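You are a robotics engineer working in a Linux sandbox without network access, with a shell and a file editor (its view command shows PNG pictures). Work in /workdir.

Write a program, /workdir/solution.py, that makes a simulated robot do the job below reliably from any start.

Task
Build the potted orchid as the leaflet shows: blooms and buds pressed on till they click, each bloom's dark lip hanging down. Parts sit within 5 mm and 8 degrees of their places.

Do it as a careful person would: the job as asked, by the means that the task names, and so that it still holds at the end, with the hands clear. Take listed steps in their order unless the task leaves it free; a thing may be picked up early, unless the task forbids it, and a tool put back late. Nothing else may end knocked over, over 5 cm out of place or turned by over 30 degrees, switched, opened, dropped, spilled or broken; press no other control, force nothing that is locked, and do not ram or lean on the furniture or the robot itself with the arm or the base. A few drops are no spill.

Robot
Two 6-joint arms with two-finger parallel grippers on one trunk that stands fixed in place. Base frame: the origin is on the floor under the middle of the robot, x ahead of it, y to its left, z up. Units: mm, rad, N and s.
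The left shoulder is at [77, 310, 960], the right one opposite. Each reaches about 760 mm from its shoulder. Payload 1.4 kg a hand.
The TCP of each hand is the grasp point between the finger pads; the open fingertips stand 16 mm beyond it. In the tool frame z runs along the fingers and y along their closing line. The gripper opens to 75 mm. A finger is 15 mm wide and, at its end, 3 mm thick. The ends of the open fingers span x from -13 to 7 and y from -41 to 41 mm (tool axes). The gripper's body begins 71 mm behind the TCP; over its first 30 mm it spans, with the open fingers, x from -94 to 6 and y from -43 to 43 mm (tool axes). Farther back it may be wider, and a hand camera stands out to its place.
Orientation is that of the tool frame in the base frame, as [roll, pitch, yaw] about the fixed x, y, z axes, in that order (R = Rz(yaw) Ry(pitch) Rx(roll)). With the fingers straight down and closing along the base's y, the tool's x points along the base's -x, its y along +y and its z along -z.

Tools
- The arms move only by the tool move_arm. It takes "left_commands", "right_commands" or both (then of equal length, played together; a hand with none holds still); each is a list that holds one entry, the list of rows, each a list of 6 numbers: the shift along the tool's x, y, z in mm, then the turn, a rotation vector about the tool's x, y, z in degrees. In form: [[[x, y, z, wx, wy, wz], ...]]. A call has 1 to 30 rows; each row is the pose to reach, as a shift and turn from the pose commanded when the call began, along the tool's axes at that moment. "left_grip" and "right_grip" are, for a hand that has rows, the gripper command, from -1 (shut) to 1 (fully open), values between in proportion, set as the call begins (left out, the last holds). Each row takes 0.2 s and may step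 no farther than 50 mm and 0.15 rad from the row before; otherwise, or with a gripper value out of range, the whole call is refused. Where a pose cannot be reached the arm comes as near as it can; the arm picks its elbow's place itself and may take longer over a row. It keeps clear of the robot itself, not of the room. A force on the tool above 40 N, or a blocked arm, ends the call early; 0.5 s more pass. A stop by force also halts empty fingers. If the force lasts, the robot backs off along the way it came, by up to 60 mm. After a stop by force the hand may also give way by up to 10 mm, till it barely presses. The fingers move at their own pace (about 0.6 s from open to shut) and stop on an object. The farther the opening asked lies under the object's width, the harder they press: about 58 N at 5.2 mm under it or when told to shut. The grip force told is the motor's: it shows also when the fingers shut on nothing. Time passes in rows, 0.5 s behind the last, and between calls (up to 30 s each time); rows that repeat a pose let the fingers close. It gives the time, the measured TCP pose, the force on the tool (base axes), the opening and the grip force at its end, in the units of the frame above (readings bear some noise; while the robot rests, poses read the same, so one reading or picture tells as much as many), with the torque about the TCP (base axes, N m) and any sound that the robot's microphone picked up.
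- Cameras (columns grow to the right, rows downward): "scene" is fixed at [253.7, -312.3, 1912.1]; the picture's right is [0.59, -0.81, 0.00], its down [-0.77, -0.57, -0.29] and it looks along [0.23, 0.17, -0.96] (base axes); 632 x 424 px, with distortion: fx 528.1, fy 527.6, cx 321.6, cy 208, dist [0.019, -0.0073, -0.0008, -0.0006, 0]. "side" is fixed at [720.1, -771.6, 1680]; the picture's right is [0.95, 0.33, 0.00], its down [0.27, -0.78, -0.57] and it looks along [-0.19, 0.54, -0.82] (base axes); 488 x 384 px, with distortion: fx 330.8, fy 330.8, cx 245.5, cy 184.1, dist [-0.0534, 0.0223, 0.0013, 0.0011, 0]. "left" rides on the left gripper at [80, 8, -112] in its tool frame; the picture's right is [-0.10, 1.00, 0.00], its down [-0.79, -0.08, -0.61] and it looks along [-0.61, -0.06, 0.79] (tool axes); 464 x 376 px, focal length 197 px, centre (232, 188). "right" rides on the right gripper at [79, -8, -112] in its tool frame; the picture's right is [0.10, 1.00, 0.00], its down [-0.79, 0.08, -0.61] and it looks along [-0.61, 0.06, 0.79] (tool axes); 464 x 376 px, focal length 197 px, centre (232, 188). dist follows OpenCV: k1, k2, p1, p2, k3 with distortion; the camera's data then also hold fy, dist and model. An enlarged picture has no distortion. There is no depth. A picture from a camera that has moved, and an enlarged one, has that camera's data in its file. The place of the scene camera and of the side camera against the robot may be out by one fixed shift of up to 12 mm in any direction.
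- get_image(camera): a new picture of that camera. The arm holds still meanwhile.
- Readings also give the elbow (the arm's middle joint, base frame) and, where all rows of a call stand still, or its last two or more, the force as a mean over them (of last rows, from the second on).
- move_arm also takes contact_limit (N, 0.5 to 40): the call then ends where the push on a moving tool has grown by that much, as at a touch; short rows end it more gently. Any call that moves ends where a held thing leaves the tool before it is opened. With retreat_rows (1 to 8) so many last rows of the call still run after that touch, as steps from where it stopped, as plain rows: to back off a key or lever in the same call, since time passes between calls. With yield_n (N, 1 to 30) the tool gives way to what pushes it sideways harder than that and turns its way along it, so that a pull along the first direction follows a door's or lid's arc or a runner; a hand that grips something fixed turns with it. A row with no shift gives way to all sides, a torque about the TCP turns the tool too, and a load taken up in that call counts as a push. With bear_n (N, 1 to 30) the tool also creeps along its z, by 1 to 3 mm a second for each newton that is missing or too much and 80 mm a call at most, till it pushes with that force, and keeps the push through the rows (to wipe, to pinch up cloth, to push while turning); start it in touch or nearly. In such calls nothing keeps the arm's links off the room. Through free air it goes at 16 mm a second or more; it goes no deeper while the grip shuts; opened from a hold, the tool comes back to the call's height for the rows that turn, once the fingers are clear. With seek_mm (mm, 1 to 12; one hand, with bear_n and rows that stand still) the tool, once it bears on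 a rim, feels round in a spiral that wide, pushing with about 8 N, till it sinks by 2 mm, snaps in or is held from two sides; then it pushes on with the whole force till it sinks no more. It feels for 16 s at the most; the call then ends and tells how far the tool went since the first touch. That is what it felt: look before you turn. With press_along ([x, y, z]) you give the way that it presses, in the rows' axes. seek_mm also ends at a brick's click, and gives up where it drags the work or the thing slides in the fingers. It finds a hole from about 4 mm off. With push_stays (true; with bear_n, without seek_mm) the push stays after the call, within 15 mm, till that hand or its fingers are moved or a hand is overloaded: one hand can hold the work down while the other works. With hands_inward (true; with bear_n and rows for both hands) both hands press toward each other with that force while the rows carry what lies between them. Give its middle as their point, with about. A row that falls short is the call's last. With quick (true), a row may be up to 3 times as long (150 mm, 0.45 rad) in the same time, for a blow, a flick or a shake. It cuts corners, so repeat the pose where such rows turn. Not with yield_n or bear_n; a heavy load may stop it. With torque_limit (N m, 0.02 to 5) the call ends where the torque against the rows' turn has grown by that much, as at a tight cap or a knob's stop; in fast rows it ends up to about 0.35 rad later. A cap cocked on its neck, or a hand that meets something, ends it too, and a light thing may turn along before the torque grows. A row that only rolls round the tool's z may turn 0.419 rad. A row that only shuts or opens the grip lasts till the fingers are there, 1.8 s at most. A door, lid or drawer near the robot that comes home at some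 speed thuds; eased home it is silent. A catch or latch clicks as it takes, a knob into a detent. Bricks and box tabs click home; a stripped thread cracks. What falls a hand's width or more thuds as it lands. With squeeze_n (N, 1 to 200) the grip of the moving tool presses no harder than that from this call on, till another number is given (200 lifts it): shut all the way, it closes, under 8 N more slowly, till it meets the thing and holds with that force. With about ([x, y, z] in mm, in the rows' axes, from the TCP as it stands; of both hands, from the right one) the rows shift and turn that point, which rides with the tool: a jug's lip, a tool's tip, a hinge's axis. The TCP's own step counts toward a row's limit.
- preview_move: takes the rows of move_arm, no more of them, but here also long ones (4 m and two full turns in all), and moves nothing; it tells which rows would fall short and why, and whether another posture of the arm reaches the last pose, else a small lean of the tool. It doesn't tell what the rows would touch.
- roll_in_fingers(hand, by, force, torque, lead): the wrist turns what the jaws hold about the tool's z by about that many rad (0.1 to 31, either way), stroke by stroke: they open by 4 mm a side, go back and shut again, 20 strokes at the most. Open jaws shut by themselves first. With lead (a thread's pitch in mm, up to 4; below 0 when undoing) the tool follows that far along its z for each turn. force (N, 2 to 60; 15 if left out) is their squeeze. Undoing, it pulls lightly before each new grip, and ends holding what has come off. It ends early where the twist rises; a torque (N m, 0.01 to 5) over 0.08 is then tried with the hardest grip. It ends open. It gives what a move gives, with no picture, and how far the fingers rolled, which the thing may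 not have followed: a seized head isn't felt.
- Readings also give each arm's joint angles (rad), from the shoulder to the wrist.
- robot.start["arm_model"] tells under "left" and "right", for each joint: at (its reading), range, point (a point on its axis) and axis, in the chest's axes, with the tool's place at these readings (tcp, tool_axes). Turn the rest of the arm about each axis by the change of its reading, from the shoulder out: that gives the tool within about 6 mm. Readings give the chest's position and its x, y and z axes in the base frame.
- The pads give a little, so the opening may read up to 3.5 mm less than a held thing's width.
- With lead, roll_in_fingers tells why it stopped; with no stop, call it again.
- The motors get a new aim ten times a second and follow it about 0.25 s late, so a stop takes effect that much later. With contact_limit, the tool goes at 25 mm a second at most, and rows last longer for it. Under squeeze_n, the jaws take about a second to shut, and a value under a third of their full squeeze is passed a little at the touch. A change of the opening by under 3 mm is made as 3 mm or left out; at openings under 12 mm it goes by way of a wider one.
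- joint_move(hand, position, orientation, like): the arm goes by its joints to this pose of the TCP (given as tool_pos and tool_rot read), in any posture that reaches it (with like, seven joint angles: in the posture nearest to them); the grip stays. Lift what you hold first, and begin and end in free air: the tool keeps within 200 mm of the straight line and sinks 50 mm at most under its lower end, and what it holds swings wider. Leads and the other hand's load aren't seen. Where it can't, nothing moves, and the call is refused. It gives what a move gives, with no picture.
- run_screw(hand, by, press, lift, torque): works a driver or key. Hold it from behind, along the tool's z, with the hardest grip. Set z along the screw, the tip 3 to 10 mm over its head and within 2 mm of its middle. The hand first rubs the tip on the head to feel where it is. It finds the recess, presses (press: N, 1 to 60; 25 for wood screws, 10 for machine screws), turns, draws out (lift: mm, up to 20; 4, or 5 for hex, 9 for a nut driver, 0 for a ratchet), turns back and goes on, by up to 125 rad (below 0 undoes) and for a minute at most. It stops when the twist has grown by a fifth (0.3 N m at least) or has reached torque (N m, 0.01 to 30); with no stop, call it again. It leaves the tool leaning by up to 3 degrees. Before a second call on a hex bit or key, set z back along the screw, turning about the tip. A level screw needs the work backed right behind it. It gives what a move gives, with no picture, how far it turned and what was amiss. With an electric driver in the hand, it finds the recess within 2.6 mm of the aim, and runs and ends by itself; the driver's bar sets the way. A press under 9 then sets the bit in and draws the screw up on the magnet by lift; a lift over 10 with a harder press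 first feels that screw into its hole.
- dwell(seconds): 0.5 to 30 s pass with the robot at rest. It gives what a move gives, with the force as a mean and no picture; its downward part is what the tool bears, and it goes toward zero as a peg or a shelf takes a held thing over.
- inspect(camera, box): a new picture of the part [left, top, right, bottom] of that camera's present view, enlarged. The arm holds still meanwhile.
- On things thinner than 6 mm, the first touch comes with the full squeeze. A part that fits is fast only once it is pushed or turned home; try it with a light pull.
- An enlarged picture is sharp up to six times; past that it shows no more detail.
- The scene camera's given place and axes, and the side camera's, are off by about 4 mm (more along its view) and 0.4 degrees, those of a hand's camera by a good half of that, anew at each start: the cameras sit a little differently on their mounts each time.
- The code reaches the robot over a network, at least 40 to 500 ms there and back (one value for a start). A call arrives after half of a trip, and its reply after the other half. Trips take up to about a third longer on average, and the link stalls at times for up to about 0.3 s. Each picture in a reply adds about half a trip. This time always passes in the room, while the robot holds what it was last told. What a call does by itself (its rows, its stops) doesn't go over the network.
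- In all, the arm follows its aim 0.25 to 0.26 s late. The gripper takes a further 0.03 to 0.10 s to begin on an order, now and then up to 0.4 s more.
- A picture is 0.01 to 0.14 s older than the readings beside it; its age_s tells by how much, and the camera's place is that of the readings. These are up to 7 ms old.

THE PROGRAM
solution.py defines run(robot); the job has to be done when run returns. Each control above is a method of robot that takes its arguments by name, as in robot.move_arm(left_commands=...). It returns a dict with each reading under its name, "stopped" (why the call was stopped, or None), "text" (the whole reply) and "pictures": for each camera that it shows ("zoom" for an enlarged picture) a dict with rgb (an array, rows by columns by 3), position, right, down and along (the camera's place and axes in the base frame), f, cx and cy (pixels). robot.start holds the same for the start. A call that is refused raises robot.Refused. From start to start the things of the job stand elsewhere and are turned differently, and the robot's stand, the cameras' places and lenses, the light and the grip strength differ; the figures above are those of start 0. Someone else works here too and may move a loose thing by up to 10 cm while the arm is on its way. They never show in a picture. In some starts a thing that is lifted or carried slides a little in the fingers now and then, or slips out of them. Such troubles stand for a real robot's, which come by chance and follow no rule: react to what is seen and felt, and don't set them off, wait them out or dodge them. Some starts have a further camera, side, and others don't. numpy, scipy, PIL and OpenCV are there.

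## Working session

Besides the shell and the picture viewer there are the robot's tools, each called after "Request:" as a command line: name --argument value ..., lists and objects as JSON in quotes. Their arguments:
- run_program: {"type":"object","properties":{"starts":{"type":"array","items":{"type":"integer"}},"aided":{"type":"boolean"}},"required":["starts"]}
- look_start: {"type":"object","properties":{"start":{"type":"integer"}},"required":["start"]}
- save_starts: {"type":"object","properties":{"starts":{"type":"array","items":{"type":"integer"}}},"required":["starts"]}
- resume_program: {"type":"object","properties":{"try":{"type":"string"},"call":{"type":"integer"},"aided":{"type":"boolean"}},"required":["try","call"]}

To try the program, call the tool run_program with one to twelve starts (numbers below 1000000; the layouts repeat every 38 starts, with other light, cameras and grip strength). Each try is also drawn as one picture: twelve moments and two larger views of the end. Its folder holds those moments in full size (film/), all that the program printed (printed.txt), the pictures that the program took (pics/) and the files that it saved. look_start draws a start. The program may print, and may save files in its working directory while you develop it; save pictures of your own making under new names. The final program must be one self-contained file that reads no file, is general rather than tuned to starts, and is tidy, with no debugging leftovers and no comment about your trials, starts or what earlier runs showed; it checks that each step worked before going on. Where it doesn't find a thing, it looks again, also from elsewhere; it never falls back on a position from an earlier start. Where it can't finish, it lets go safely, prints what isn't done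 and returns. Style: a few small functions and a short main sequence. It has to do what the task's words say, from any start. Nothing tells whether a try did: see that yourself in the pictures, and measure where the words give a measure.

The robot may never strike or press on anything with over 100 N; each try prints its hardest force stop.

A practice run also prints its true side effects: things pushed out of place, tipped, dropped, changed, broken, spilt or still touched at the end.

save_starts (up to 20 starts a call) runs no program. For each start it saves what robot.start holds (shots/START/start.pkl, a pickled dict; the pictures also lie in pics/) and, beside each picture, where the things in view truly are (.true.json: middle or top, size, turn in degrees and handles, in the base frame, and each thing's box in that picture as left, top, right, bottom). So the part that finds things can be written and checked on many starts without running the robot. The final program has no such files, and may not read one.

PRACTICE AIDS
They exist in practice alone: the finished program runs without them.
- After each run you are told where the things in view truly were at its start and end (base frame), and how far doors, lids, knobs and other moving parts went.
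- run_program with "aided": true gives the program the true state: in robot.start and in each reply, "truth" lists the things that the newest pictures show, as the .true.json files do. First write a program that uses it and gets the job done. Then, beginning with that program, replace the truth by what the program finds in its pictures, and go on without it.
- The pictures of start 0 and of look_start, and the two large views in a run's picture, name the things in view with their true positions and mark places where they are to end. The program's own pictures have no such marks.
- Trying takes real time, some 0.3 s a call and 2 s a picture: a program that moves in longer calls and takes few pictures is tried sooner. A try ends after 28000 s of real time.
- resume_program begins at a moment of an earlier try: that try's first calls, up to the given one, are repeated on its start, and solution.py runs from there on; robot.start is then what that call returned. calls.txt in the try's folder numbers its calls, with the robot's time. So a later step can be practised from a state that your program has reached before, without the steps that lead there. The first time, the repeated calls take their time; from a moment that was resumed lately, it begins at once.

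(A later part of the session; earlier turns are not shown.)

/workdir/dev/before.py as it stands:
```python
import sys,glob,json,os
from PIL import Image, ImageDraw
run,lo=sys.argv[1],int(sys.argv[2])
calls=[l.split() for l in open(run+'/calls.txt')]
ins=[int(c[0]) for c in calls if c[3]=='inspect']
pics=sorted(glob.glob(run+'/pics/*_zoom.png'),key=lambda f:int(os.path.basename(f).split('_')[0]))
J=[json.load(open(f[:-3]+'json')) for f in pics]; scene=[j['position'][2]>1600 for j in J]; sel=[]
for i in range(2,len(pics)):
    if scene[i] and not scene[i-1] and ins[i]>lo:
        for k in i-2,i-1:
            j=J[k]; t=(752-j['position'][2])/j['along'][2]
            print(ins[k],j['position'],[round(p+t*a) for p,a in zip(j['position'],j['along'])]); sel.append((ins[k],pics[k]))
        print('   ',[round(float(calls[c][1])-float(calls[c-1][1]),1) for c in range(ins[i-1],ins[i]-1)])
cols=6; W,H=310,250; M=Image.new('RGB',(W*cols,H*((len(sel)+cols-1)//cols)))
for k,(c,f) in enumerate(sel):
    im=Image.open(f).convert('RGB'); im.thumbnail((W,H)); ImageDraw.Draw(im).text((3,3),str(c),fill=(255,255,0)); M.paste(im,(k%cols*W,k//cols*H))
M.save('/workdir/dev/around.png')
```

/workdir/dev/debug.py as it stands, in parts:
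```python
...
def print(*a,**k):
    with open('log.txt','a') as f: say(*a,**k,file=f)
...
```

Request:
run_program --starts '[206,207,208,209,210,211,212,213,214,215]'

```text
start 206: the program ran to its end; ended at 3564 s after 1552 calls; force stops 0; side effects: none; picture: runs/056_start206/film.png
truly, at the start (base frame, mm): orchid pot middle [561.0, -62.0, 779.0], turned -78.0 degrees; long orchid leaf middle [370.0, -33.0, 770.0], turned 5.0 degrees; long orchid leaf middle [357.0, 102.0, 770.0], turned 5.0 degrees; short orchid leaf middle [344.0, 33.0, 770.0], turned 5.0 degrees; short orchid leaf middle [356.0, -103.0, 770.0], turned 5.0 degrees; tall flower spike middle [542.0, 342.0, 759.0], turned -22.0 degrees; short flower spike middle [519.0, -281.0, 759.0], turned -139.0 degrees; orchid bloom middle [468.0, 96.0, 749.0], turned 26.0 degrees; orchid bloom middle [409.0, 188.0, 757.0], turned -59.0 degrees; orchid bloom middle [268.0, 177.0, 749.0], turned -165.0 degrees; orchid bloom middle [302.0, 440.0, 749.0], turned -177.0 degrees; orchid bloom middle [341.0, 383.0, 757.0], turned 171.0 degrees; orchid bloom middle [555.0, 74.0, 749.0], turned 166.0 degrees; orchid bud middle [341.0, 569.0, 747.0], turned 149.0 degrees; orchid bloom middle [369.0, -495.0, 749.0], turned -9.0 degrees; orchid bloom middle [456.0, -103.0, 749.0], turned 162.0 degrees
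truly, at the end (base frame, mm): orchid pot middle [474.0, -63.0, 779.0], turned -106.0 degrees; long orchid leaf middle [499.0, 25.0, 818.0], turned 74.0 degrees; long orchid leaf middle [450.0, -150.0, 818.0], turned -106.0 degrees; short orchid leaf middle [537.0, -81.0, 819.0], turned -16.0 degrees; short orchid leaf middle [412.0, -46.0, 819.0], turned 164.0 degrees; tall flower spike middle [496.0, 40.0, 897.0], turned -106.0 degrees; short flower spike middle [443.0, -153.0, 882.0], turned -106.0 degrees; orchid bloom middle [444.0, -114.0, 889.0], turned -106.0 degrees; orchid bloom middle [498.0, 92.0, 1012.0], turned -106.0 degrees; orchid bloom middle [493.0, 68.0, 962.0], turned -106.0 degrees; orchid bloom middle [467.0, -26.0, 943.0], turned -106.0 degrees; orchid bloom middle [474.0, -7.0, 893.0], turned -106.0 degrees; orchid bloom middle [482.0, 26.0, 936.0], turned -106.0 degrees; orchid bud middle [505.0, 131.0, 984.0], turned 75.0 degrees; orchid bloom middle [421.0, -192.0, 946.0], turned -106.0 degrees; orchid bloom middle [480.0, 24.0, 990.0], turned -106.0 degrees
build_step: a place is beyond the left arm's reach
build_step: the tall spike doesn't go in
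The orchid is built.

start 207: the program ran to its end; ended at 2790 s after 1216 calls; force stops 0; side effects: none; picture: runs/056_start207/film.png
truly, at the start (base frame, mm): orchid pot middle [523.0, 39.0, 779.0], turned 28.0 degrees; long orchid leaf middle [368.0, -32.0, 770.0], turned 1.0 degrees; long orchid leaf middle [366.0, 104.0, 770.0], turned 1.0 degrees; short orchid leaf middle [347.0, 36.0, 770.0], turned 1.0 degrees; short orchid leaf middle [349.0, -100.0, 770.0], turned 1.0 degrees; tall flower spike middle [649.0, 320.0, 759.0], turned -67.0 degrees; short flower spike middle [532.0, -297.0, 759.0], turned -149.0 degrees; orchid bloom middle [345.0, 212.0, 757.0], turned -87.0 degrees; orchid bloom middle [419.0, 216.0, 757.0], turned -52.0 degrees; orchid bloom middle [342.0, 286.0, 757.0], turned -107.0 degrees; orchid bloom middle [416.0, 289.0, 757.0], turned -37.0 degrees; orchid bloom middle [341.0, 410.0, 757.0], turned -13.0 degrees; orchid bloom middle [413.0, 363.0, 757.0], turned -132.0 degrees; orchid bud middle [404.0, 506.0, 747.0], turned -143.0 degrees; orchid bloom middle [478.0, -93.0, 749.0], turned 58.0 degrees; orchid bloom middle [616.0, -103.0, 749.0], turned 94.0 degrees
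truly, at the end (base frame, mm): orchid pot middle [468.0, -71.0, 779.0], turned 77.0 degrees; long orchid leaf middle [447.0, -160.0, 818.0], turned -103.0 degrees; long orchid leaf middle [489.0, 17.0, 818.0], turned 77.0 degrees; short orchid leaf middle [531.0, -86.0, 819.0], turned -13.0 degrees; short orchid leaf middle [404.0, -57.0, 819.0], turned 167.0 degrees; tall flower spike middle [485.0, 32.0, 897.0], turned -103.0 degrees; short flower spike middle [442.0, -163.0, 882.0], turned -103.0 degrees; orchid bloom middle [481.0, 60.0, 962.0], turned -103.0 degrees; orchid bloom middle [442.0, -124.0, 890.0], turned -103.0 degrees; orchid bloom middle [465.0, -15.0, 893.0], turned -103.0 degrees; orchid bloom middle [485.0, 84.0, 1012.0], turned -103.0 degrees; orchid bloom middle [471.0, 18.0, 936.0], turned -103.0 degrees; orchid bloom middle [469.0, 16.0, 990.0], turned -103.0 degrees; orchid bud middle [491.0, 123.0, 984.0], turned 71.0 degrees; orchid bloom middle [459.0, -35.0, 943.0], turned -103.0 degrees; orchid bloom middle [447.0, -108.0, 941.0], turned -103.0 degrees
build_step: the fingers missed a bud
The orchid is built.

start 208: the program ran to its end; ended at 2909 s after 1310 calls; force stops 0; side effects: none; picture: runs/056_start208/film.png
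truly, at the start (base frame, mm): orchid pot middle [551.0, -25.0, 779.0], turned -82.0 degrees; long orchid leaf middle [362.0, -37.0, 770.0], turned -1.0 degrees; long orchid leaf middle [458.0, 97.0, 750.0], turned 3.0 degrees; short orchid leaf middle [343.0, 31.0, 770.0], turned -1.0 degrees; short orchid leaf middle [340.0, -104.0, 770.0], turned -1.0 degrees; tall flower spike middle [523.0, 299.0, 759.0], turned -41.0 degrees; short flower spike middle [519.0, -281.0, 759.0], turned -139.0 degrees; orchid bloom middle [308.0, 168.0, 757.0], turned 162.0 degrees; orchid bloom middle [581.0, 94.0, 749.0], turned 150.0 degrees; orchid bloom middle [323.0, 258.0, 757.0], turned -110.0 degrees; orchid bloom middle [433.0, 514.0, 749.0], turned 145.0 degrees; orchid bloom middle [276.0, 356.0, 749.0], turned 120.0 degrees; orchid bloom middle [397.0, 332.0, 757.0], turned -135.0 degrees; orchid bud middle [346.0, 387.0, 755.0], turned -2.0 degrees; orchid bloom middle [343.0, -192.0, 757.0], turned -89.0 degrees; orchid bloom middle [417.0, -191.0, 757.0], turned -54.0 degrees
truly, at the end (base frame, mm): orchid pot middle [465.0, -75.0, 779.0], turned -97.0 degrees; long orchid leaf middle [453.0, -165.0, 818.0], turned -97.0 degrees; long orchid leaf middle [477.0, 15.0, 818.0], turned 83.0 degrees; short orchid leaf middle [401.0, -67.0, 819.0], turned 173.0 degrees; short orchid leaf middle [530.0, -83.0, 819.0], turned -7.0 degrees; tall flower spike middle [472.0, 29.0, 897.0], turned -97.0 degrees; short flower spike middle [447.0, -169.0, 882.0], turned -97.0 degrees; orchid bloom middle [466.0, 82.0, 1012.0], turned -97.0 degrees; orchid bloom middle [458.0, 12.0, 990.0], turned -97.0 degrees; orchid bloom middle [456.0, -20.0, 893.0], turned -97.0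 degrees; orchid bloom middle [432.0, -211.0, 946.0], turned -97.0 degrees; orchid bloom middle [459.0, 14.0, 936.0], turned -97.0 degrees; orchid bloom middle [452.0, -40.0, 943.0], turned -97.0 degrees; orchid bud middle [468.0, 121.0, 984.0], turned 83.0 degrees; orchid bloom middle [464.0, 57.0, 962.0], turned -97.0 degrees; orchid bloom middle [438.0, -166.0, 928.0], turned -97.0 degrees
build_step: the fingers missed a bloom
build_step: a bloom isn't where it was
The orchid is built.

start 209: the program ran to its end; ended at 3043 s after 1307 calls; force stops 0; side effects: none; picture: runs/056_start209/film.png
truly, at the start (base frame, mm): orchid pot middle [524.0, 59.0, 779.0], turned -39.0 degrees; long orchid leaf middle [375.0, -34.0, 770.0], turned 0.0 degrees; long orchid leaf middle [375.0, 102.0, 770.0], turned 0.0 degrees; short orchid leaf middle [272.0, 98.0, 749.0], turned -96.0 degrees; short orchid leaf middle [322.0, -109.0, 762.0], turned -10.0 degrees; tall flower spike middle [596.0, 335.0, 759.0], turned -40.0 degrees; short flower spike middle [565.0, -306.0, 759.0], turned -176.0 degrees; orchid bloom middle [314.0, 185.0, 749.0], turned -85.0 degrees; orchid bloom middle [417.0, 178.0, 757.0], turned -51.0 degrees; orchid bloom middle [325.0, 270.0, 757.0], turned -50.0 degrees; orchid bloom middle [278.0, 349.0, 749.0], turned -174.0 degrees; orchid bloom middle [305.0, 527.0, 749.0], turned -20.0 degrees; orchid bloom middle [408.0, 325.0, 757.0], turned -131.0 degrees; orchid bud middle [316.0, 426.0, 747.0], turned 98.0 degrees; orchid bloom middle [489.0, -89.0, 749.0], turned 123.0 degrees; orchid bloom middle [320.0, -183.0, 757.0], turned 12.0 degrees
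truly, at the end (base frame, mm): orchid pot middle [488.0, -133.0, 779.0], turned -106.0 degrees; long orchid leaf middle [464.0, -221.0, 818.0], turned -106.0 degrees; long orchid leaf middle [512.0, -46.0, 818.0], turned 74.0 degrees; short orchid leaf middle [551.0, -151.0, 819.0], turned -16.0 degrees; short orchid leaf middle [426.0, -116.0, 819.0], turned 164.0 degrees; tall flower spike middle [510.0, -31.0, 897.0], turned -106.0 degrees; short flower spike middle [461.0, -225.0, 882.0], turned -105.0 degrees; orchid bloom middle [511.0, 22.0, 1012.0], turned -106.0 degrees; orchid bloom middle [462.0, -185.0, 890.0], turned -105.0 degrees; orchid bloom middle [506.0, -2.0, 962.0], turned -106.0 degrees; orchid bloom middle [493.0, -46.0, 990.0], turned -106.0 degrees; orchid bloom middle [487.0, -77.0, 893.0], turned -106.0 degrees; orchid bloom middle [495.0, -44.0, 936.0], turned -106.0 degrees; orchid bud middle [519.0, 60.0, 984.0], turned -106.0 degrees; orchid bloom middle [481.0, -96.0, 943.0], turned -106.0 degrees; orchid bloom middle [467.0, -169.0, 941.0], turned -105.0 degrees
build_step: a place is beyond the right arm's reach
build_step: the right arm fell short: stopped in row 11 (right hand): the held thing left the tool; the commanded pose is now the measured one
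The orchid is built.

start 210: the program ran to its end; ended at 3441 s after 1359 calls; force stops 0; side effects: none; picture: runs/056_start210/film.png
truly, at the start (base frame, mm): orchid pot middle [651.0, 15.0, 779.0], turned 98.0 degrees; long orchid leaf middle [475.0, -84.0, 770.0], turned 0.0 degrees; long orchid leaf middle [475.0, 52.0, 770.0], turned 0.0 degrees; short orchid leaf middle [401.0, -2.0, 762.0], turned 3.0 degrees; short orchid leaf middle [455.0, -152.0, 770.0], turned 0.0 degrees; tall flower spike middle [721.0, 250.0, 759.0], turned -29.0 degrees; short flower spike middle [567.0, -352.0, 758.0], turned 176.0 degrees; orchid bloom middle [403.0, 157.0, 757.0], turned 127.0 degrees; orchid bloom middle [476.0, 122.0, 757.0], turned -60.0 degrees; orchid bloom middle [413.0, 405.0, 749.0], turned 4.0 degrees; orchid bloom middle [483.0, 196.0, 757.0], turned -45.0 degrees; orchid bloom middle [416.0, 276.0, 757.0], turned -85.0 degrees; orchid bloom middle [490.0, 269.0, 757.0], turned -140.0 degrees; orchid bud middle [384.0, 320.0, 747.0], turned 65.0 degrees; orchid bloom middle [573.0, -185.0, 749.0], turned -159.0 degrees; orchid bloom middle [692.0, -97.0, 749.0], turned -89.0 degrees
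truly, at the end (base frame, mm): orchid pot middle [496.0, -67.0, 779.0], turned 80.0 degrees; long orchid leaf middle [481.0, -157.0, 818.0], turned -100.0 degrees; long orchid leaf middle [511.0, 22.0, 818.0], turned 80.0 degrees; short orchid leaf middle [432.0, -56.0, 819.0], turned 170.0 degrees; short orchid leaf middle [560.0, -79.0, 819.0], turned -10.0 degrees; tall flower spike middle [507.0, 37.0, 897.0], turned -100.0 degrees; short flower spike middle [475.0, -160.0, 882.0], turned -100.0 degrees; orchid bloom middle [500.0, 65.0, 962.0], turned -100.0 degrees; orchid bloom middle [492.0, 20.0, 990.0], turned -100.0 degrees; orchid bloom middle [485.0, -31.0, 943.0], turned -100.0 degrees; orchid bloom middle [472.0, -121.0, 889.0], turned -100.0 degrees; orchid bloom middle [489.0, -11.0, 893.0], turned -100.0 degrees; orchid bloom middle [494.0, 22.0, 936.0], turned -100.0 degrees; orchid bud middle [448.0, -238.0, 964.0], turned -100.0 degrees; orchid bloom middle [503.0, 90.0, 1012.0], turned -100.0 degrees; orchid bloom middle [465.0, -163.0, 982.0], turned -100.0 degrees
The orchid is built.

start 211: the program ran to its end; ended at 3754 s after 1830 calls; force stops 0; side effects: none; picture: runs/056_start211/film.png
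truly, at the start (base frame, mm): orchid pot middle [688.0, 39.0, 779.0], turned 117.0 degrees; long orchid leaf middle [525.0, -34.0, 770.0], turned 0.0 degrees; long orchid leaf middle [525.0, 102.0, 770.0], turned 0.0 degrees; short orchid leaf middle [505.0, 34.0, 770.0], turned 0.0 degrees; short orchid leaf middle [412.0, 16.0, 749.0], turned -82.0 degrees; tall flower spike middle [673.0, 299.0, 759.0], turned -41.0 degrees; short flower spike middle [720.0, -284.0, 759.0], turned -127.0 degrees; orchid bloom middle [481.0, 177.0, 757.0], turned -93.0 degrees; orchid bloom middle [555.0, 173.0, 757.0], turned -58.0 degrees; orchid bloom middle [410.0, 236.0, 749.0], turned -174.0 degrees; orchid bloom middle [519.0, 542.0, 749.0], turned 158.0 degrees; orchid bloom middle [422.0, 297.0, 749.0], turned 87.0 degrees; orchid bloom middle [563.0, 321.0, 757.0], turned -138.0 degrees; orchid bud middle [484.0, 471.0, 747.0], turned 82.0 degrees; orchid bloom middle [765.0, -90.0, 749.0], turned -27.0 degrees; orchid bloom middle [493.0, -482.0, 749.0], turned -131.0 degrees
truly, at the end (base frame, mm): orchid pot middle [538.0, -105.0, 779.0], turned 85.0 degrees; long orchid leaf middle [530.0, -195.0, 818.0], turned -95.0 degrees; long orchid leaf middle [547.0, -14.0, 818.0], turned 85.0 degrees; short orchid leaf middle [603.0, -110.0, 819.0], turned -5.0 degrees; short orchid leaf middle [474.0, -100.0, 819.0], turned 175.0 degrees; tall flower spike middle [540.0, 0.0, 897.0], turned -95.0 degrees; short flower spike middle [525.0, -199.0, 882.0], turned -95.0 degrees; orchid bloom middle [527.0, -18.0, 990.0], turned -95.0 degrees; orchid bloom middle [520.0, -161.0, 889.0], turned -95.0 degrees; orchid bloom middle [532.0, 27.0, 962.0], turned -95.0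 degrees; orchid bloom middle [524.0, -70.0, 943.0], turned -95.0 degrees; orchid bloom middle [527.0, -50.0, 893.0], turned -95.0 degrees; orchid bloom middle [533.0, 52.0, 1012.0], turned -95.0 degrees; orchid bud middle [533.0, 91.0, 984.0], turned -101.0 degrees; orchid bloom middle [765.0, -90.0, 749.0], turned -27.0 degrees; orchid bloom middle [516.0, -202.0, 982.0], turned -95.0 degrees
place_pot: the pot isn't where it was
place_pot: the fingertips missed the pot's slots
build_step: no hand gets hold of a bloom
build_step: no hand gets hold of a bloom
build_step: no hand gets hold of a bloom
build_step: no hand gets hold of a bloom
build_step: no hand gets hold of a bloom
build_step: no hand gets hold of a bloom
build_step: no hand gets hold of a bloom
build_step: no hand gets hold of a bloom
build_step: no hand gets hold of a bloom
build_step: no hand gets hold of a bloom
build_step: no hand gets hold of a bloom
build_step: no hand gets hold of a bloom
build_step: no hand gets hold of a bloom
build_step: no hand gets hold of a bloom
build_step: no hand gets hold of a bloom
build_step: no hand gets hold of a bloom
Not done: bloom on the short spike

start 212: the program ran to its end; ended at 3679 s after 1677 calls; force stops 0; side effects: none; picture: runs/056_start212/film.png
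truly, at the start (base frame, mm): orchid pot middle [581.0, -36.0, 779.0], turned 107.0 degrees; long orchid leaf middle [375.0, -34.0, 770.0], turned 0.0 degrees; long orchid leaf middle [259.0, -26.0, 750.0], turned -82.0 degrees; short orchid leaf middle [355.0, 34.0, 770.0], turned 0.0 degrees; short orchid leaf middle [470.0, -37.0, 749.0], turned 86.0 degrees; tall flower spike middle [523.0, 299.0, 759.0], turned -41.0 degrees; short flower spike middle [580.0, -365.0, 759.0], turned -101.0 degrees; orchid bloom middle [358.0, 225.0, 757.0], turned -90.0 degrees; orchid bloom middle [432.0, 226.0, 757.0], turned -55.0 degrees; orchid bloom middle [358.0, 299.0, 757.0], turned -110.0 degrees; orchid bloom middle [432.0, 300.0, 757.0], turned -40.0 degrees; orchid bloom middle [323.0, 536.0, 749.0], turned -22.0 degrees; orchid bloom middle [431.0, 374.0, 757.0], turned -135.0 degrees; orchid bud middle [289.0, 250.0, 747.0], turned 172.0 degrees; orchid bloom middle [283.0, -392.0, 749.0], turned 94.0 degrees; orchid bloom middle [403.0, -173.0, 757.0], turned -53.0 degrees
truly, at the end (base frame, mm): orchid pot middle [436.0, -78.0, 779.0], turned 78.0 degrees; long orchid leaf middle [417.0, -167.0, 818.0], turned -102.0 degrees; long orchid leaf middle [455.0, 11.0, 818.0], turned 78.0 degrees; short orchid leaf middle [372.0, -65.0, 819.0], turned 168.0 degrees; short orchid leaf middle [499.0, -92.0, 819.0], turned -12.0 degrees; tall flower spike middle [450.0, 25.0, 897.0], turned -102.0 degrees; short flower spike middle [413.0, -171.0, 882.0], turned -102.0 degrees; orchid bloom middle [449.0, 78.0, 1012.0], turned -102.0 degrees; orchid bloom middle [411.0, -132.0, 890.0], turned -102.0 degrees; orchid bloom middle [437.0, 11.0, 936.0], turned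 -102.0 degrees; orchid bloom middle [445.0, 54.0, 962.0], turned -102.0 degrees; orchid bloom middle [431.0, -22.0, 893.0], turned -102.0 degrees; orchid bloom middle [435.0, 9.0, 990.0], turned -102.0 degrees; orchid bud middle [383.0, -248.0, 964.0], turned 78.0 degrees; orchid bloom middle [415.0, -115.0, 941.0], turned -102.0 degrees; orchid bloom middle [426.0, -42.0, 943.0], turned -102.0 degrees
build_step: a place is beyond the left arm's reach
build_step: the fingers missed a bloom
build_step: a bloom isn't where it was
build_step: the hands can't pass a bloom on
The orchid is built.

start 213: the program ran to its end; ended at 3051 s after 1195 calls; force stops 0; side effects: none; picture: runs/056_start213/film.png
truly, at the start (base frame, mm): orchid pot middle [538.0, -13.0, 779.0], turned -115.0 degrees; long orchid leaf middle [363.0, -85.0, 770.0], turned -3.0 degrees; long orchid leaf middle [371.0, 50.0, 770.0], turned -3.0 degrees; short orchid leaf middle [347.0, -16.0, 770.0], turned -3.0 degrees; short orchid leaf middle [339.0, -152.0, 770.0], turned -3.0 degrees; tall flower spike middle [566.0, 291.0, 759.0], turned -39.0 degrees; short flower spike middle [517.0, -341.0, 759.0], turned -143.0 degrees; orchid bloom middle [354.0, 130.0, 757.0], turned -89.0 degrees; orchid bloom middle [428.0, 131.0, 757.0], turned -54.0 degrees; orchid bloom middle [284.0, 168.0, 749.0], turned -13.0 degrees; orchid bloom middle [327.0, 311.0, 749.0], turned 137.0 degrees; orchid bloom middle [309.0, 428.0, 749.0], turned 34.0 degrees; orchid bloom middle [425.0, 279.0, 757.0], turned -134.0 degrees; orchid bud middle [368.0, 388.0, 747.0], turned 146.0 degrees; orchid bloom middle [283.0, -277.0, 749.0], turned -177.0 degrees; orchid bloom middle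 [576.0, -125.0, 749.0], turned 125.0 degrees
truly, at the end (base frame, mm): orchid pot middle [449.0, -74.0, 779.0], turned -105.0 degrees; long orchid leaf middle [425.0, -162.0, 818.0], turned -105.0 degrees; long orchid leaf middle [472.0, 14.0, 818.0], turned 75.0 degrees; short orchid leaf middle [511.0, -91.0, 819.0], turned -15.0 degrees; short orchid leaf middle [386.0, -58.0, 819.0], turned 165.0 degrees; tall flower spike middle [469.0, 29.0, 897.0], turned -105.0 degrees; short flower spike middle [420.0, -165.0, 882.0], turned -105.0 degrees; orchid bloom middle [447.0, -18.0, 893.0], turned -105.0 degrees; orchid bloom middle [421.0, -126.0, 889.0], turned -105.0 degrees; orchid bloom middle [470.0, 81.0, 1012.0], turned -105.0 degrees; orchid bloom middle [452.0, 13.0, 990.0], turned -105.0 degrees; orchid bloom middle [440.0, -37.0, 943.0], turned -105.0 degrees; orchid bloom middle [454.0, 15.0, 936.0], turned -105.0 degrees; orchid bud middle [477.0, 120.0, 984.0], turned 76.0 degrees; orchid bloom middle [425.0, -109.0, 941.0], turned -105.0 degrees; orchid bloom middle [465.0, 57.0, 962.0], turned -105.0 degrees
The orchid is built.

start 214: the program ran to its end; ended at 3346 s after 1380 calls; force stops 0; side effects: none; picture: runs/056_start214/film.png
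truly, at the start (base frame, mm): orchid pot middle [615.0, -4.0, 779.0], turned -6.0 degrees; long orchid leaf middle [325.0, -59.0, 750.0], turned -91.0 degrees; long orchid leaf middle [425.0, 102.0, 770.0], turned 0.0 degrees; short orchid leaf middle [452.0, 23.0, 762.0], turned -168.0 degrees; short orchid leaf middle [502.0, -79.0, 749.0], turned 172.0 degrees; tall flower spike middle [573.0, 299.0, 759.0], turned -41.0 degrees; short flower spike middle [689.0, -370.0, 757.0], turned -50.0 degrees; orchid bloom middle [332.0, 202.0, 749.0], turned -170.0 degrees; orchid bloom middle [559.0, 97.0, 749.0], turned 32.0 degrees; orchid bloom middle [327.0, 294.0, 749.0], turned 9.0 degrees; orchid bloom middle [473.0, 271.0, 757.0], turned -37.0 degrees; orchid bloom middle [395.0, 341.0, 757.0], turned -77.0 degrees; orchid bloom middle [440.0, 500.0, 749.0], turned -15.0 degrees; orchid bud middle [327.0, 389.0, 747.0], turned 43.0 degrees; orchid bloom middle [418.0, -169.0, 757.0], turned -106.0 degrees; orchid bloom middle [438.0, -505.0, 749.0], turned 103.0 degrees
truly, at the end (base frame, mm): orchid pot middle [489.0, -82.0, 779.0], turned -101.0 degrees; long orchid leaf middle [471.0, -171.0, 818.0], turned -101.0 degrees; long orchid leaf middle [506.0, 7.0, 818.0], turned 79.0 degrees; short orchid leaf middle [553.0, -94.0, 819.0], turned -11.0 degrees; short orchid leaf middle [425.0, -69.0, 819.0], turned 169.0 degrees; tall flower spike middle [503.0, 22.0, 897.0], turned -101.0 degrees; short flower spike middle [465.0, -174.0, 882.0], turned -101.0 degrees; orchid bloom middle [497.0, 50.0, 962.0], turned -101.0 degrees; orchid bloom middle [501.0, 75.0, 1012.0], turned -101.0 degrees; orchid bloom middle [487.0, 5.0, 990.0], turned -101.0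 degrees; orchid bloom middle [463.0, -135.0, 889.0], turned -101.0 degrees; orchid bloom middle [484.0, -26.0, 893.0], turned -101.0 degrees; orchid bloom middle [479.0, -46.0, 943.0], turned -101.0 degrees; orchid bud middle [505.0, 114.0, 984.0], turned 78.0 degrees; orchid bloom middle [454.0, -176.0, 982.0], turned -101.0 degrees; orchid bloom middle [446.0, -215.0, 946.0], turned -101.0 degrees
build_step: a place is beyond the left arm's reach
build_step: the fingers missed a bud
The orchid is built.

start 215: the program ran to its end; ended at 2975 s after 1347 calls; force stops 0; side effects: none; picture: runs/056_start215/film.png
truly, at the start (base frame, mm): orchid pot middle [578.0, -44.0, 779.0], turned 82.0 degrees; long orchid leaf middle [316.0, -30.0, 750.0], turned 178.0 degrees; long orchid leaf middle [375.0, 102.0, 770.0], turned 0.0 degrees; short orchid leaf middle [466.0, 4.0, 749.0], turned 77.0 degrees; short orchid leaf middle [355.0, -102.0, 770.0], turned 0.0 degrees; tall flower spike middle [714.0, 362.0, 758.0], turned -76.0 degrees; short flower spike middle [522.0, -293.0, 759.0], turned -134.0 degrees; orchid bloom middle [297.0, 164.0, 749.0], turned 101.0 degrees; orchid bloom middle [571.0, 83.0, 749.0], turned -75.0 degrees; orchid bloom middle [272.0, 407.0, 749.0], turned 97.0 degrees; orchid bloom middle [487.0, 96.0, 749.0], turned -171.0 degrees; orchid bloom middle [389.0, 259.0, 757.0], turned 133.0 degrees; orchid bloom middle [397.0, 332.0, 757.0], turned -135.0 degrees; orchid bud middle [325.0, 368.0, 755.0], turned -170.0 degrees; orchid bloom middle [442.0, -76.0, 749.0], turned -131.0 degrees; orchid bloom middle [358.0, -276.0, 757.0], turned 143.0 degrees
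truly, at the end (base frame, mm): orchid pot middle [478.0, -80.0, 779.0], turned 77.0 degrees; long orchid leaf middle [499.0, 8.0, 818.0], turned 77.0 degrees; long orchid leaf middle [458.0, -169.0, 818.0], turned -103.0 degrees; short orchid leaf middle [542.0, -95.0, 819.0], turned -13.0 degrees; short orchid leaf middle [415.0, -65.0, 819.0], turned 167.0 degrees; tall flower spike middle [495.0, 23.0, 897.0], turned -103.0 degrees; short flower spike middle [453.0, -172.0, 882.0], turned -103.0 degrees; orchid bloom middle [495.0, 76.0, 1012.0], turned -103.0 degrees; orchid bloom middle [475.0, -24.0, 893.0], turned -103.0 degrees; orchid bloom middle [469.0, -44.0, 943.0], turned -103.0 degrees; orchid bloom middle [453.0, -133.0, 890.0], turned -103.0 degrees; orchid bloom middle [479.0, 7.0, 990.0], turned -103.0 degrees; orchid bloom middle [481.0, 9.0, 936.0], turned -103.0 degrees; orchid bud middle [500.0, 115.0, 984.0], turned 78.0 degrees; orchid bloom middle [490.0, 52.0, 962.0], turned -103.0 degrees; orchid bloom middle [445.0, -168.0, 928.0], turned -103.0 degrees
place_pot: the fingertips missed the pot's slots
The orchid is built.
```

```bash
cd /workdir
python - <<'EOF'
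from PIL import Image, ImageDraw
import glob
M=Image.new('RGB',(3*640,4*400))
for i,n in enumerate(range(206,216)):
    im=Image.open(sorted(glob.glob(f'/workdir/runs/056_start{n}/film/*.png'))[-1]).convert('RGB'); 
    if not i: print(im.size)
    im.thumbnail((640,400)); ImageDraw.Draw(im).text((5,20),str(n),fill=(255,255,0)); M.paste(im,(i%3*640,i//3*400))
M.save('/workdir/dev/m056.png')
EOF
```

```text
(640, 400)
```

View /workdir/dev/m056.png

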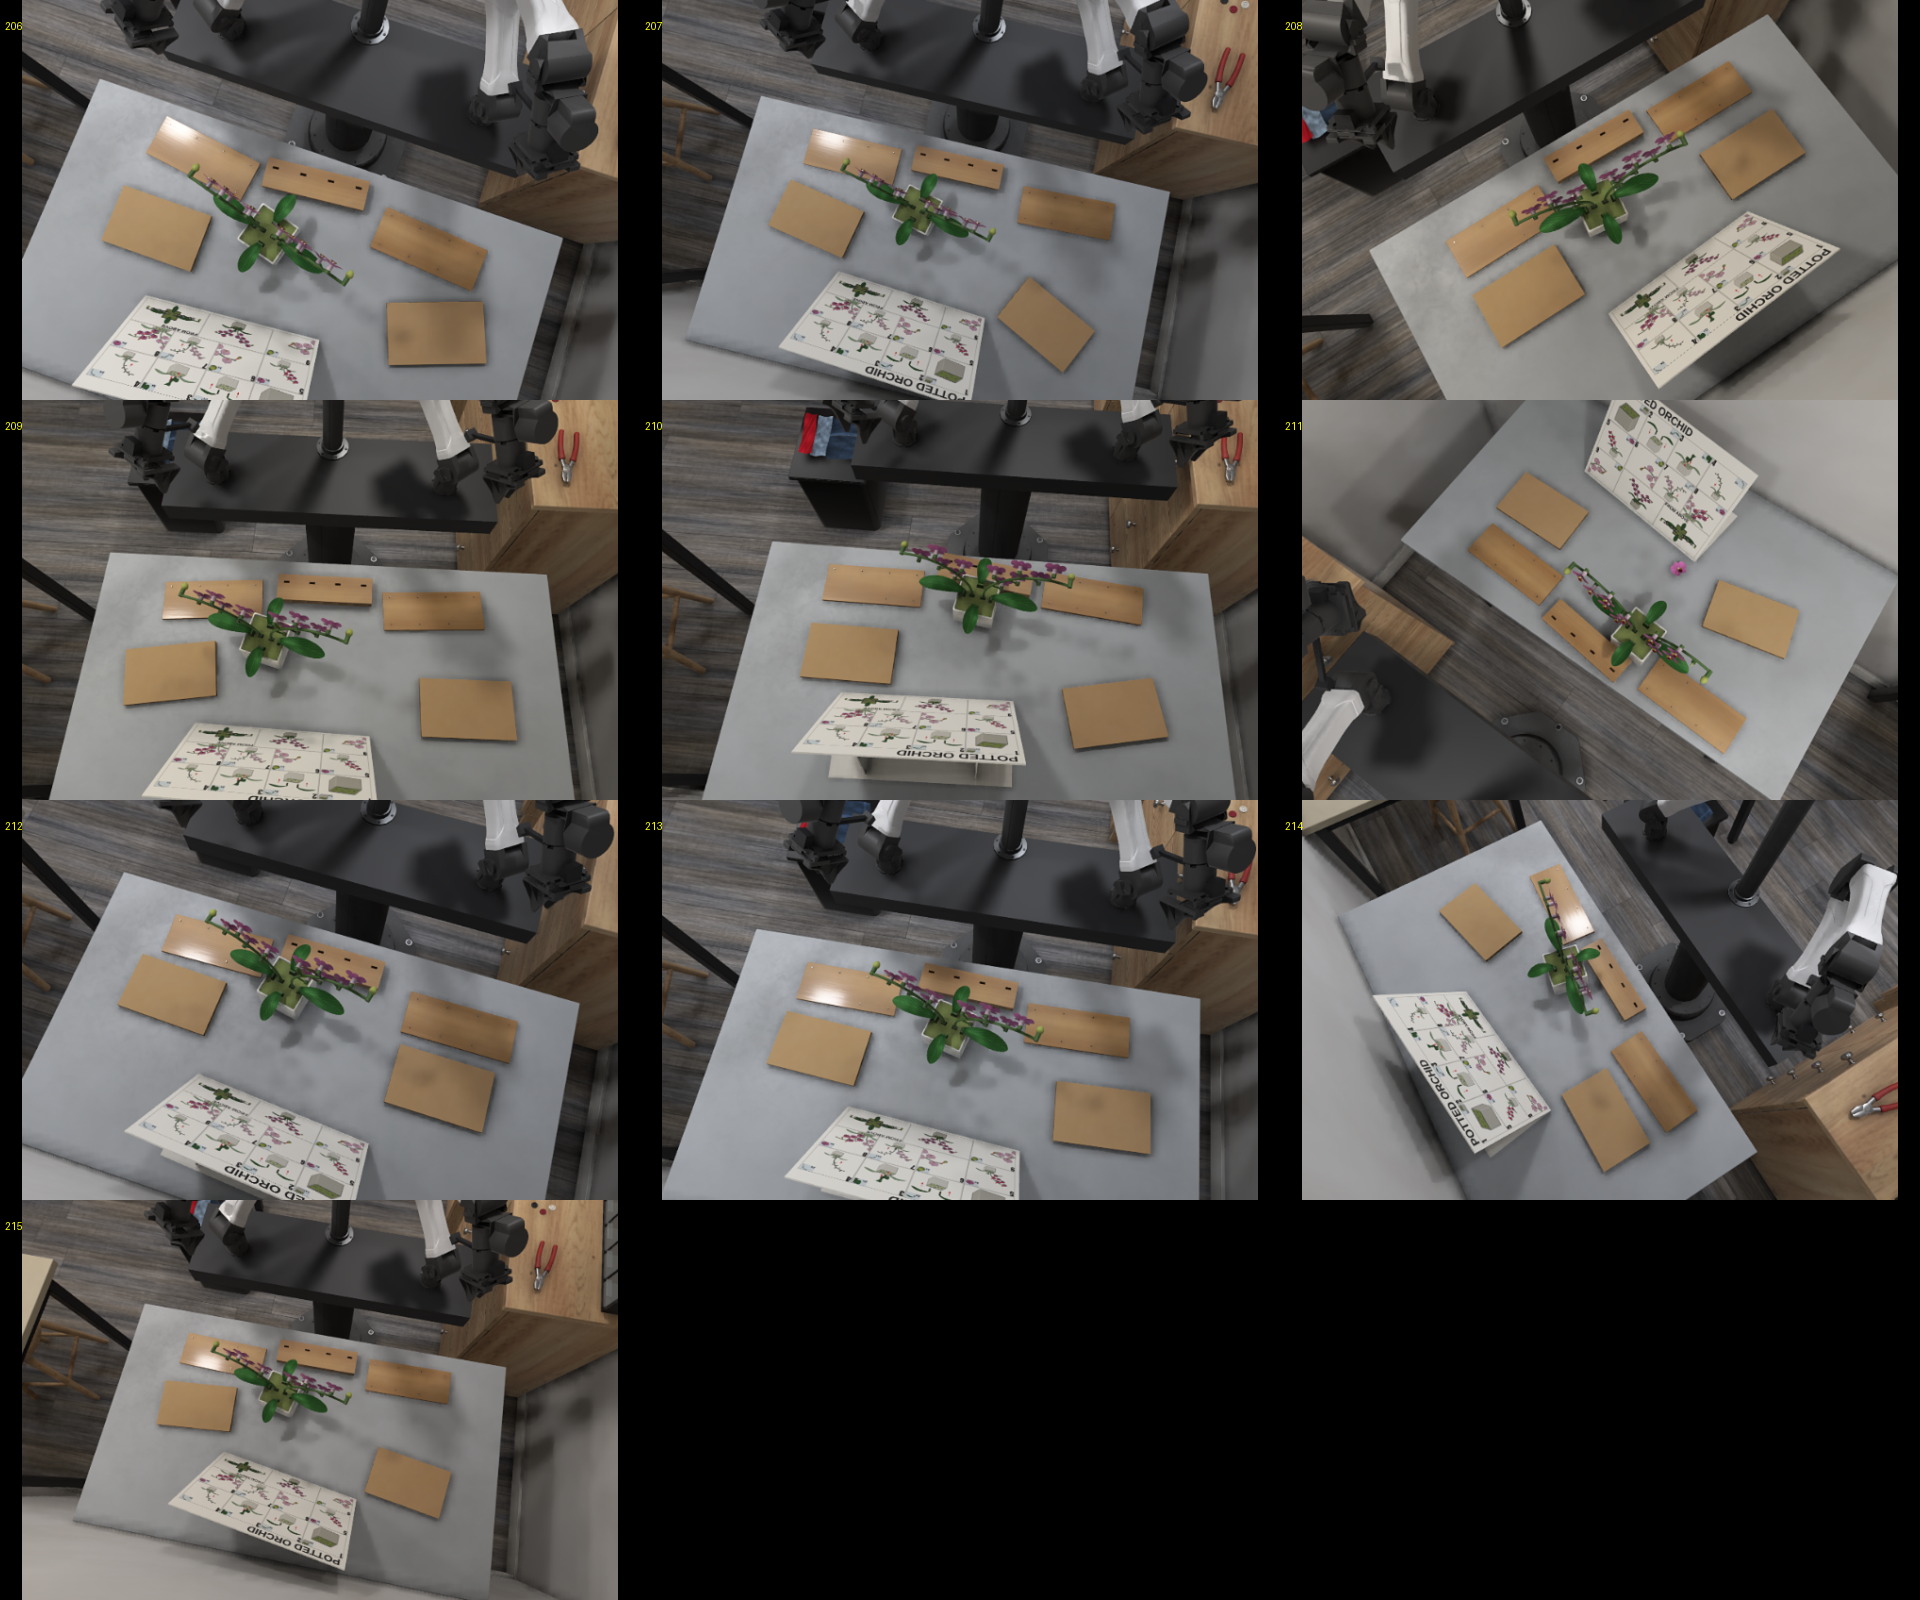

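```bash
cd /workdir; python - <<'EOF'
from PIL import Image, ImageDraw
import glob,os
ns=[206,207,208,209,210,212,213,214,215]; W,H,C=232,188,8
M=Image.new('RGB',(C*W,len(ns)*H))
for i,n in enumerate(ns):
    pics=sorted(glob.glob(f'/workdir/runs/056_start{n}/pics/*_zoom.png'),key=lambda f:int(os.path.basename(f).split('_')[0]))[-C:]
    for k,f in enumerate(pics):
        im=Image.open(f).convert('RGB').resize((W,H),Image.LANCZOS); ImageDraw.Draw(im).text((3,3),str(n),fill=(255,255,0)); M.paste(im,(k*W,i*H))
M.save('/workdir/dev/m056b.png')
EOF
cmp solution.py dev/solution056.py && cmp solution.py runs/056_start215/solution.py && echo same; python dev/before.py runs/056_start211 0 | head -60 | cut -c1-120
```

```text
same
206 [446.3, -110.4, 965.2] [1005, 299, 752]
210 [429.9, -59.2, 960.9] [1095, 198, 752]
    [4.1, 3.8]
240 [496.1, -109.9, 896.3] [924, -2, 752]
242 [496.6, -110.7, 881.5] [883, -16, 752]
    [2.1, 2.5, 2.1, 1.4, 1.2, 0.9, 2.3, 0.8, 2.1, 1.0, 2.2, 4.0, 4.0]
297 [399.8, -93.6, 863.0] [833, -118, 752]
301 [399.1, -98.2, 898.3] [978, -133, 752]
    [6.0]
1305 [662.5, -273.7, 959.8] [705, 106, 752]
1308 [569.6, -122.0, 959.3] [852, -222, 752]
    [4.7, 3.9]
1333 [662.8, -275.7, 958.6] [705, 99, 752]
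1336 [568.4, -124.8, 964.4] [858, -227, 752]
    [3.6, 4.2, 4.0]
1362 [662.6, -274.5, 957.8] [706, 100, 752]
1365 [569.3, -125.5, 963.3] [857, -228, 752]
    [3.6, 4.2, 4.0]
1391 [665.0, -276.2, 958.8] [712, 104, 752]
1394 [570.3, -123.4, 963.2] [857, -227, 752]
    [3.6, 4.2, 4.0]
1420 [664.5, -275.6, 958.6] [711, 101, 752]
1423 [568.6, -123.4, 963.8] [857, -226, 752]
    [3.6, 4.2, 4.0]
1449 [664.6, -274.7, 960.6] [709, 104, 752]
1452 [572.0, -124.5, 962.4] [858, -227, 752]
    [3.7, 4.2, 4.0]
1478 [664.1, -275.1, 959.1] [708, 107, 752]
1481 [568.8, -123.4, 962.3] [854, -226, 752]
    [3.6, 4.3, 4.0]
1622 [663.7, -271.4, 957.5] [705, 96, 752]
1625 [567.8, -124.5, 960.6] [846, -225, 752]
    [4.7, 3.9]
1650 [661.5, -272.6, 958.4] [706, 100, 752]
1653 [567.9, -126.9, 962.7] [851, -228, 752]
    [3.7, 4.6, 4.0]
1679 [661.5, -272.7, 957.6] [706, 99, 752]
1682 [568.2, -125.2, 958.8] [843, -224, 752]
    [3.6, 4.4, 3.9]
1708 [662.7, -273.5, 958.2] [709, 99, 752]
1711 [569.6, -123.0, 960.6] [850, -224, 752]
    [3.6, 4.5, 3.9]
1737 [660.7, -272.9, 957.1] [707, 99, 752]
1740 [568.2, -124.1, 957.8] [840, -223, 752]
    [3.6, 4.6, 3.9]
1766 [661.6, -272.3, 958.8] [707, 103, 752]
1769 [568.4, -124.4, 959.7] [846, -223, 752]
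    [3.6, 4.4, 3.9]
1795 [662.4, -273.6, 960.4] [709, 105, 752]
1798 [567.8, -125.5, 963.0] [852, -227, 752]
    [3.6, 4.3, 4.0]
```

View /workdir/dev/m056b.png

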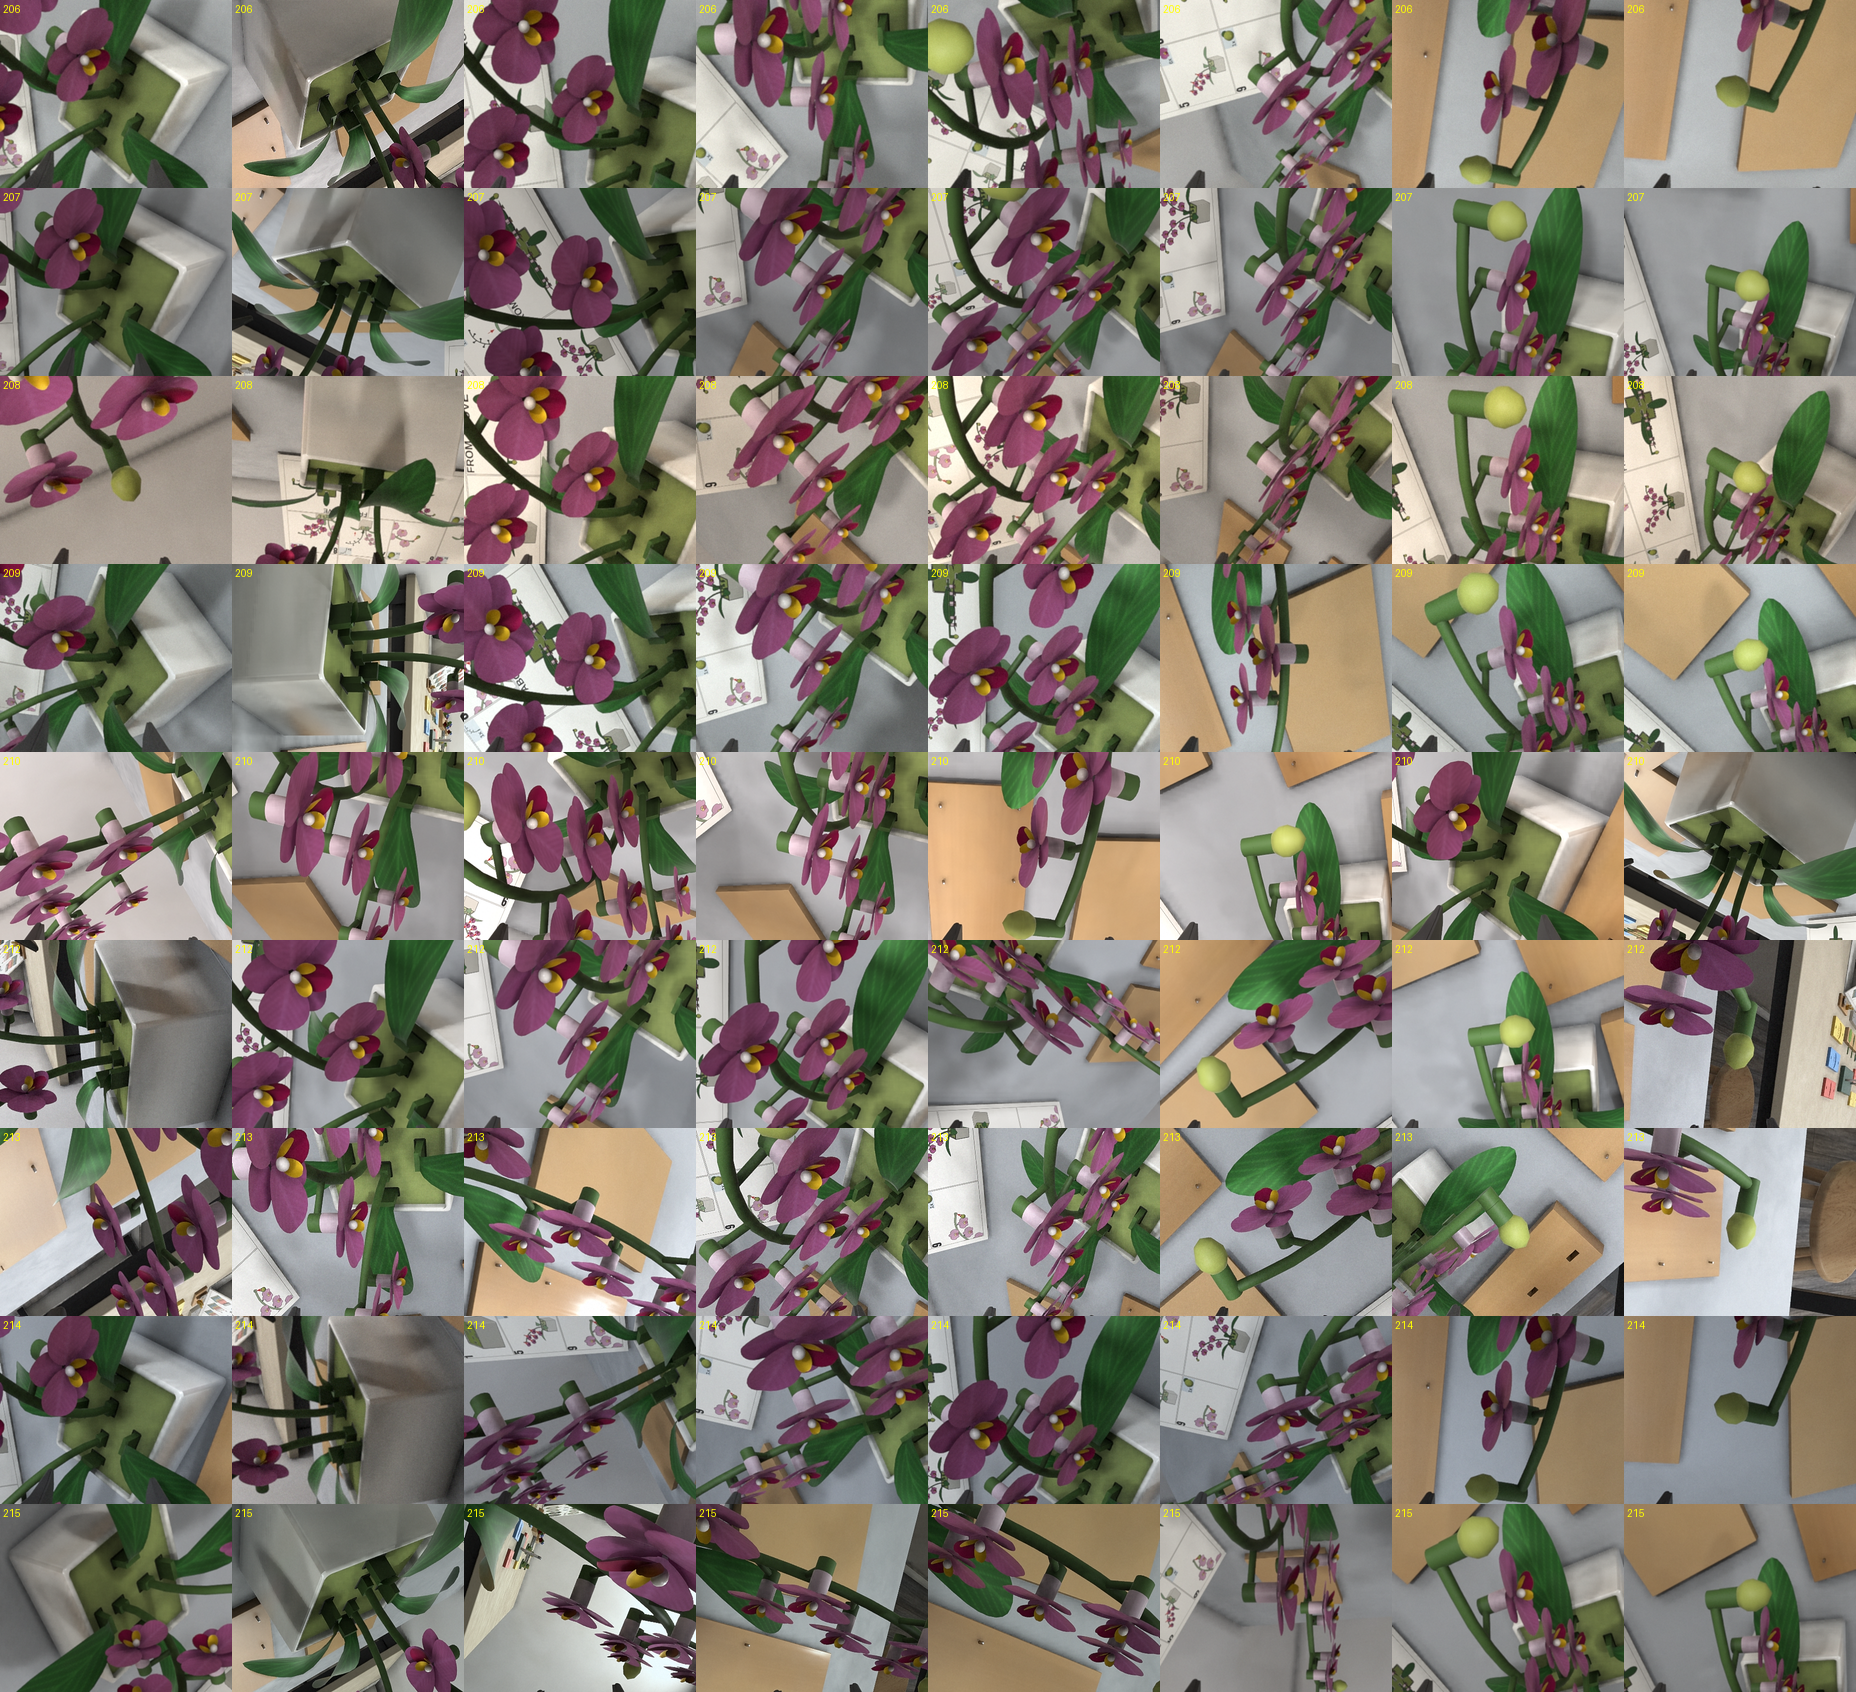

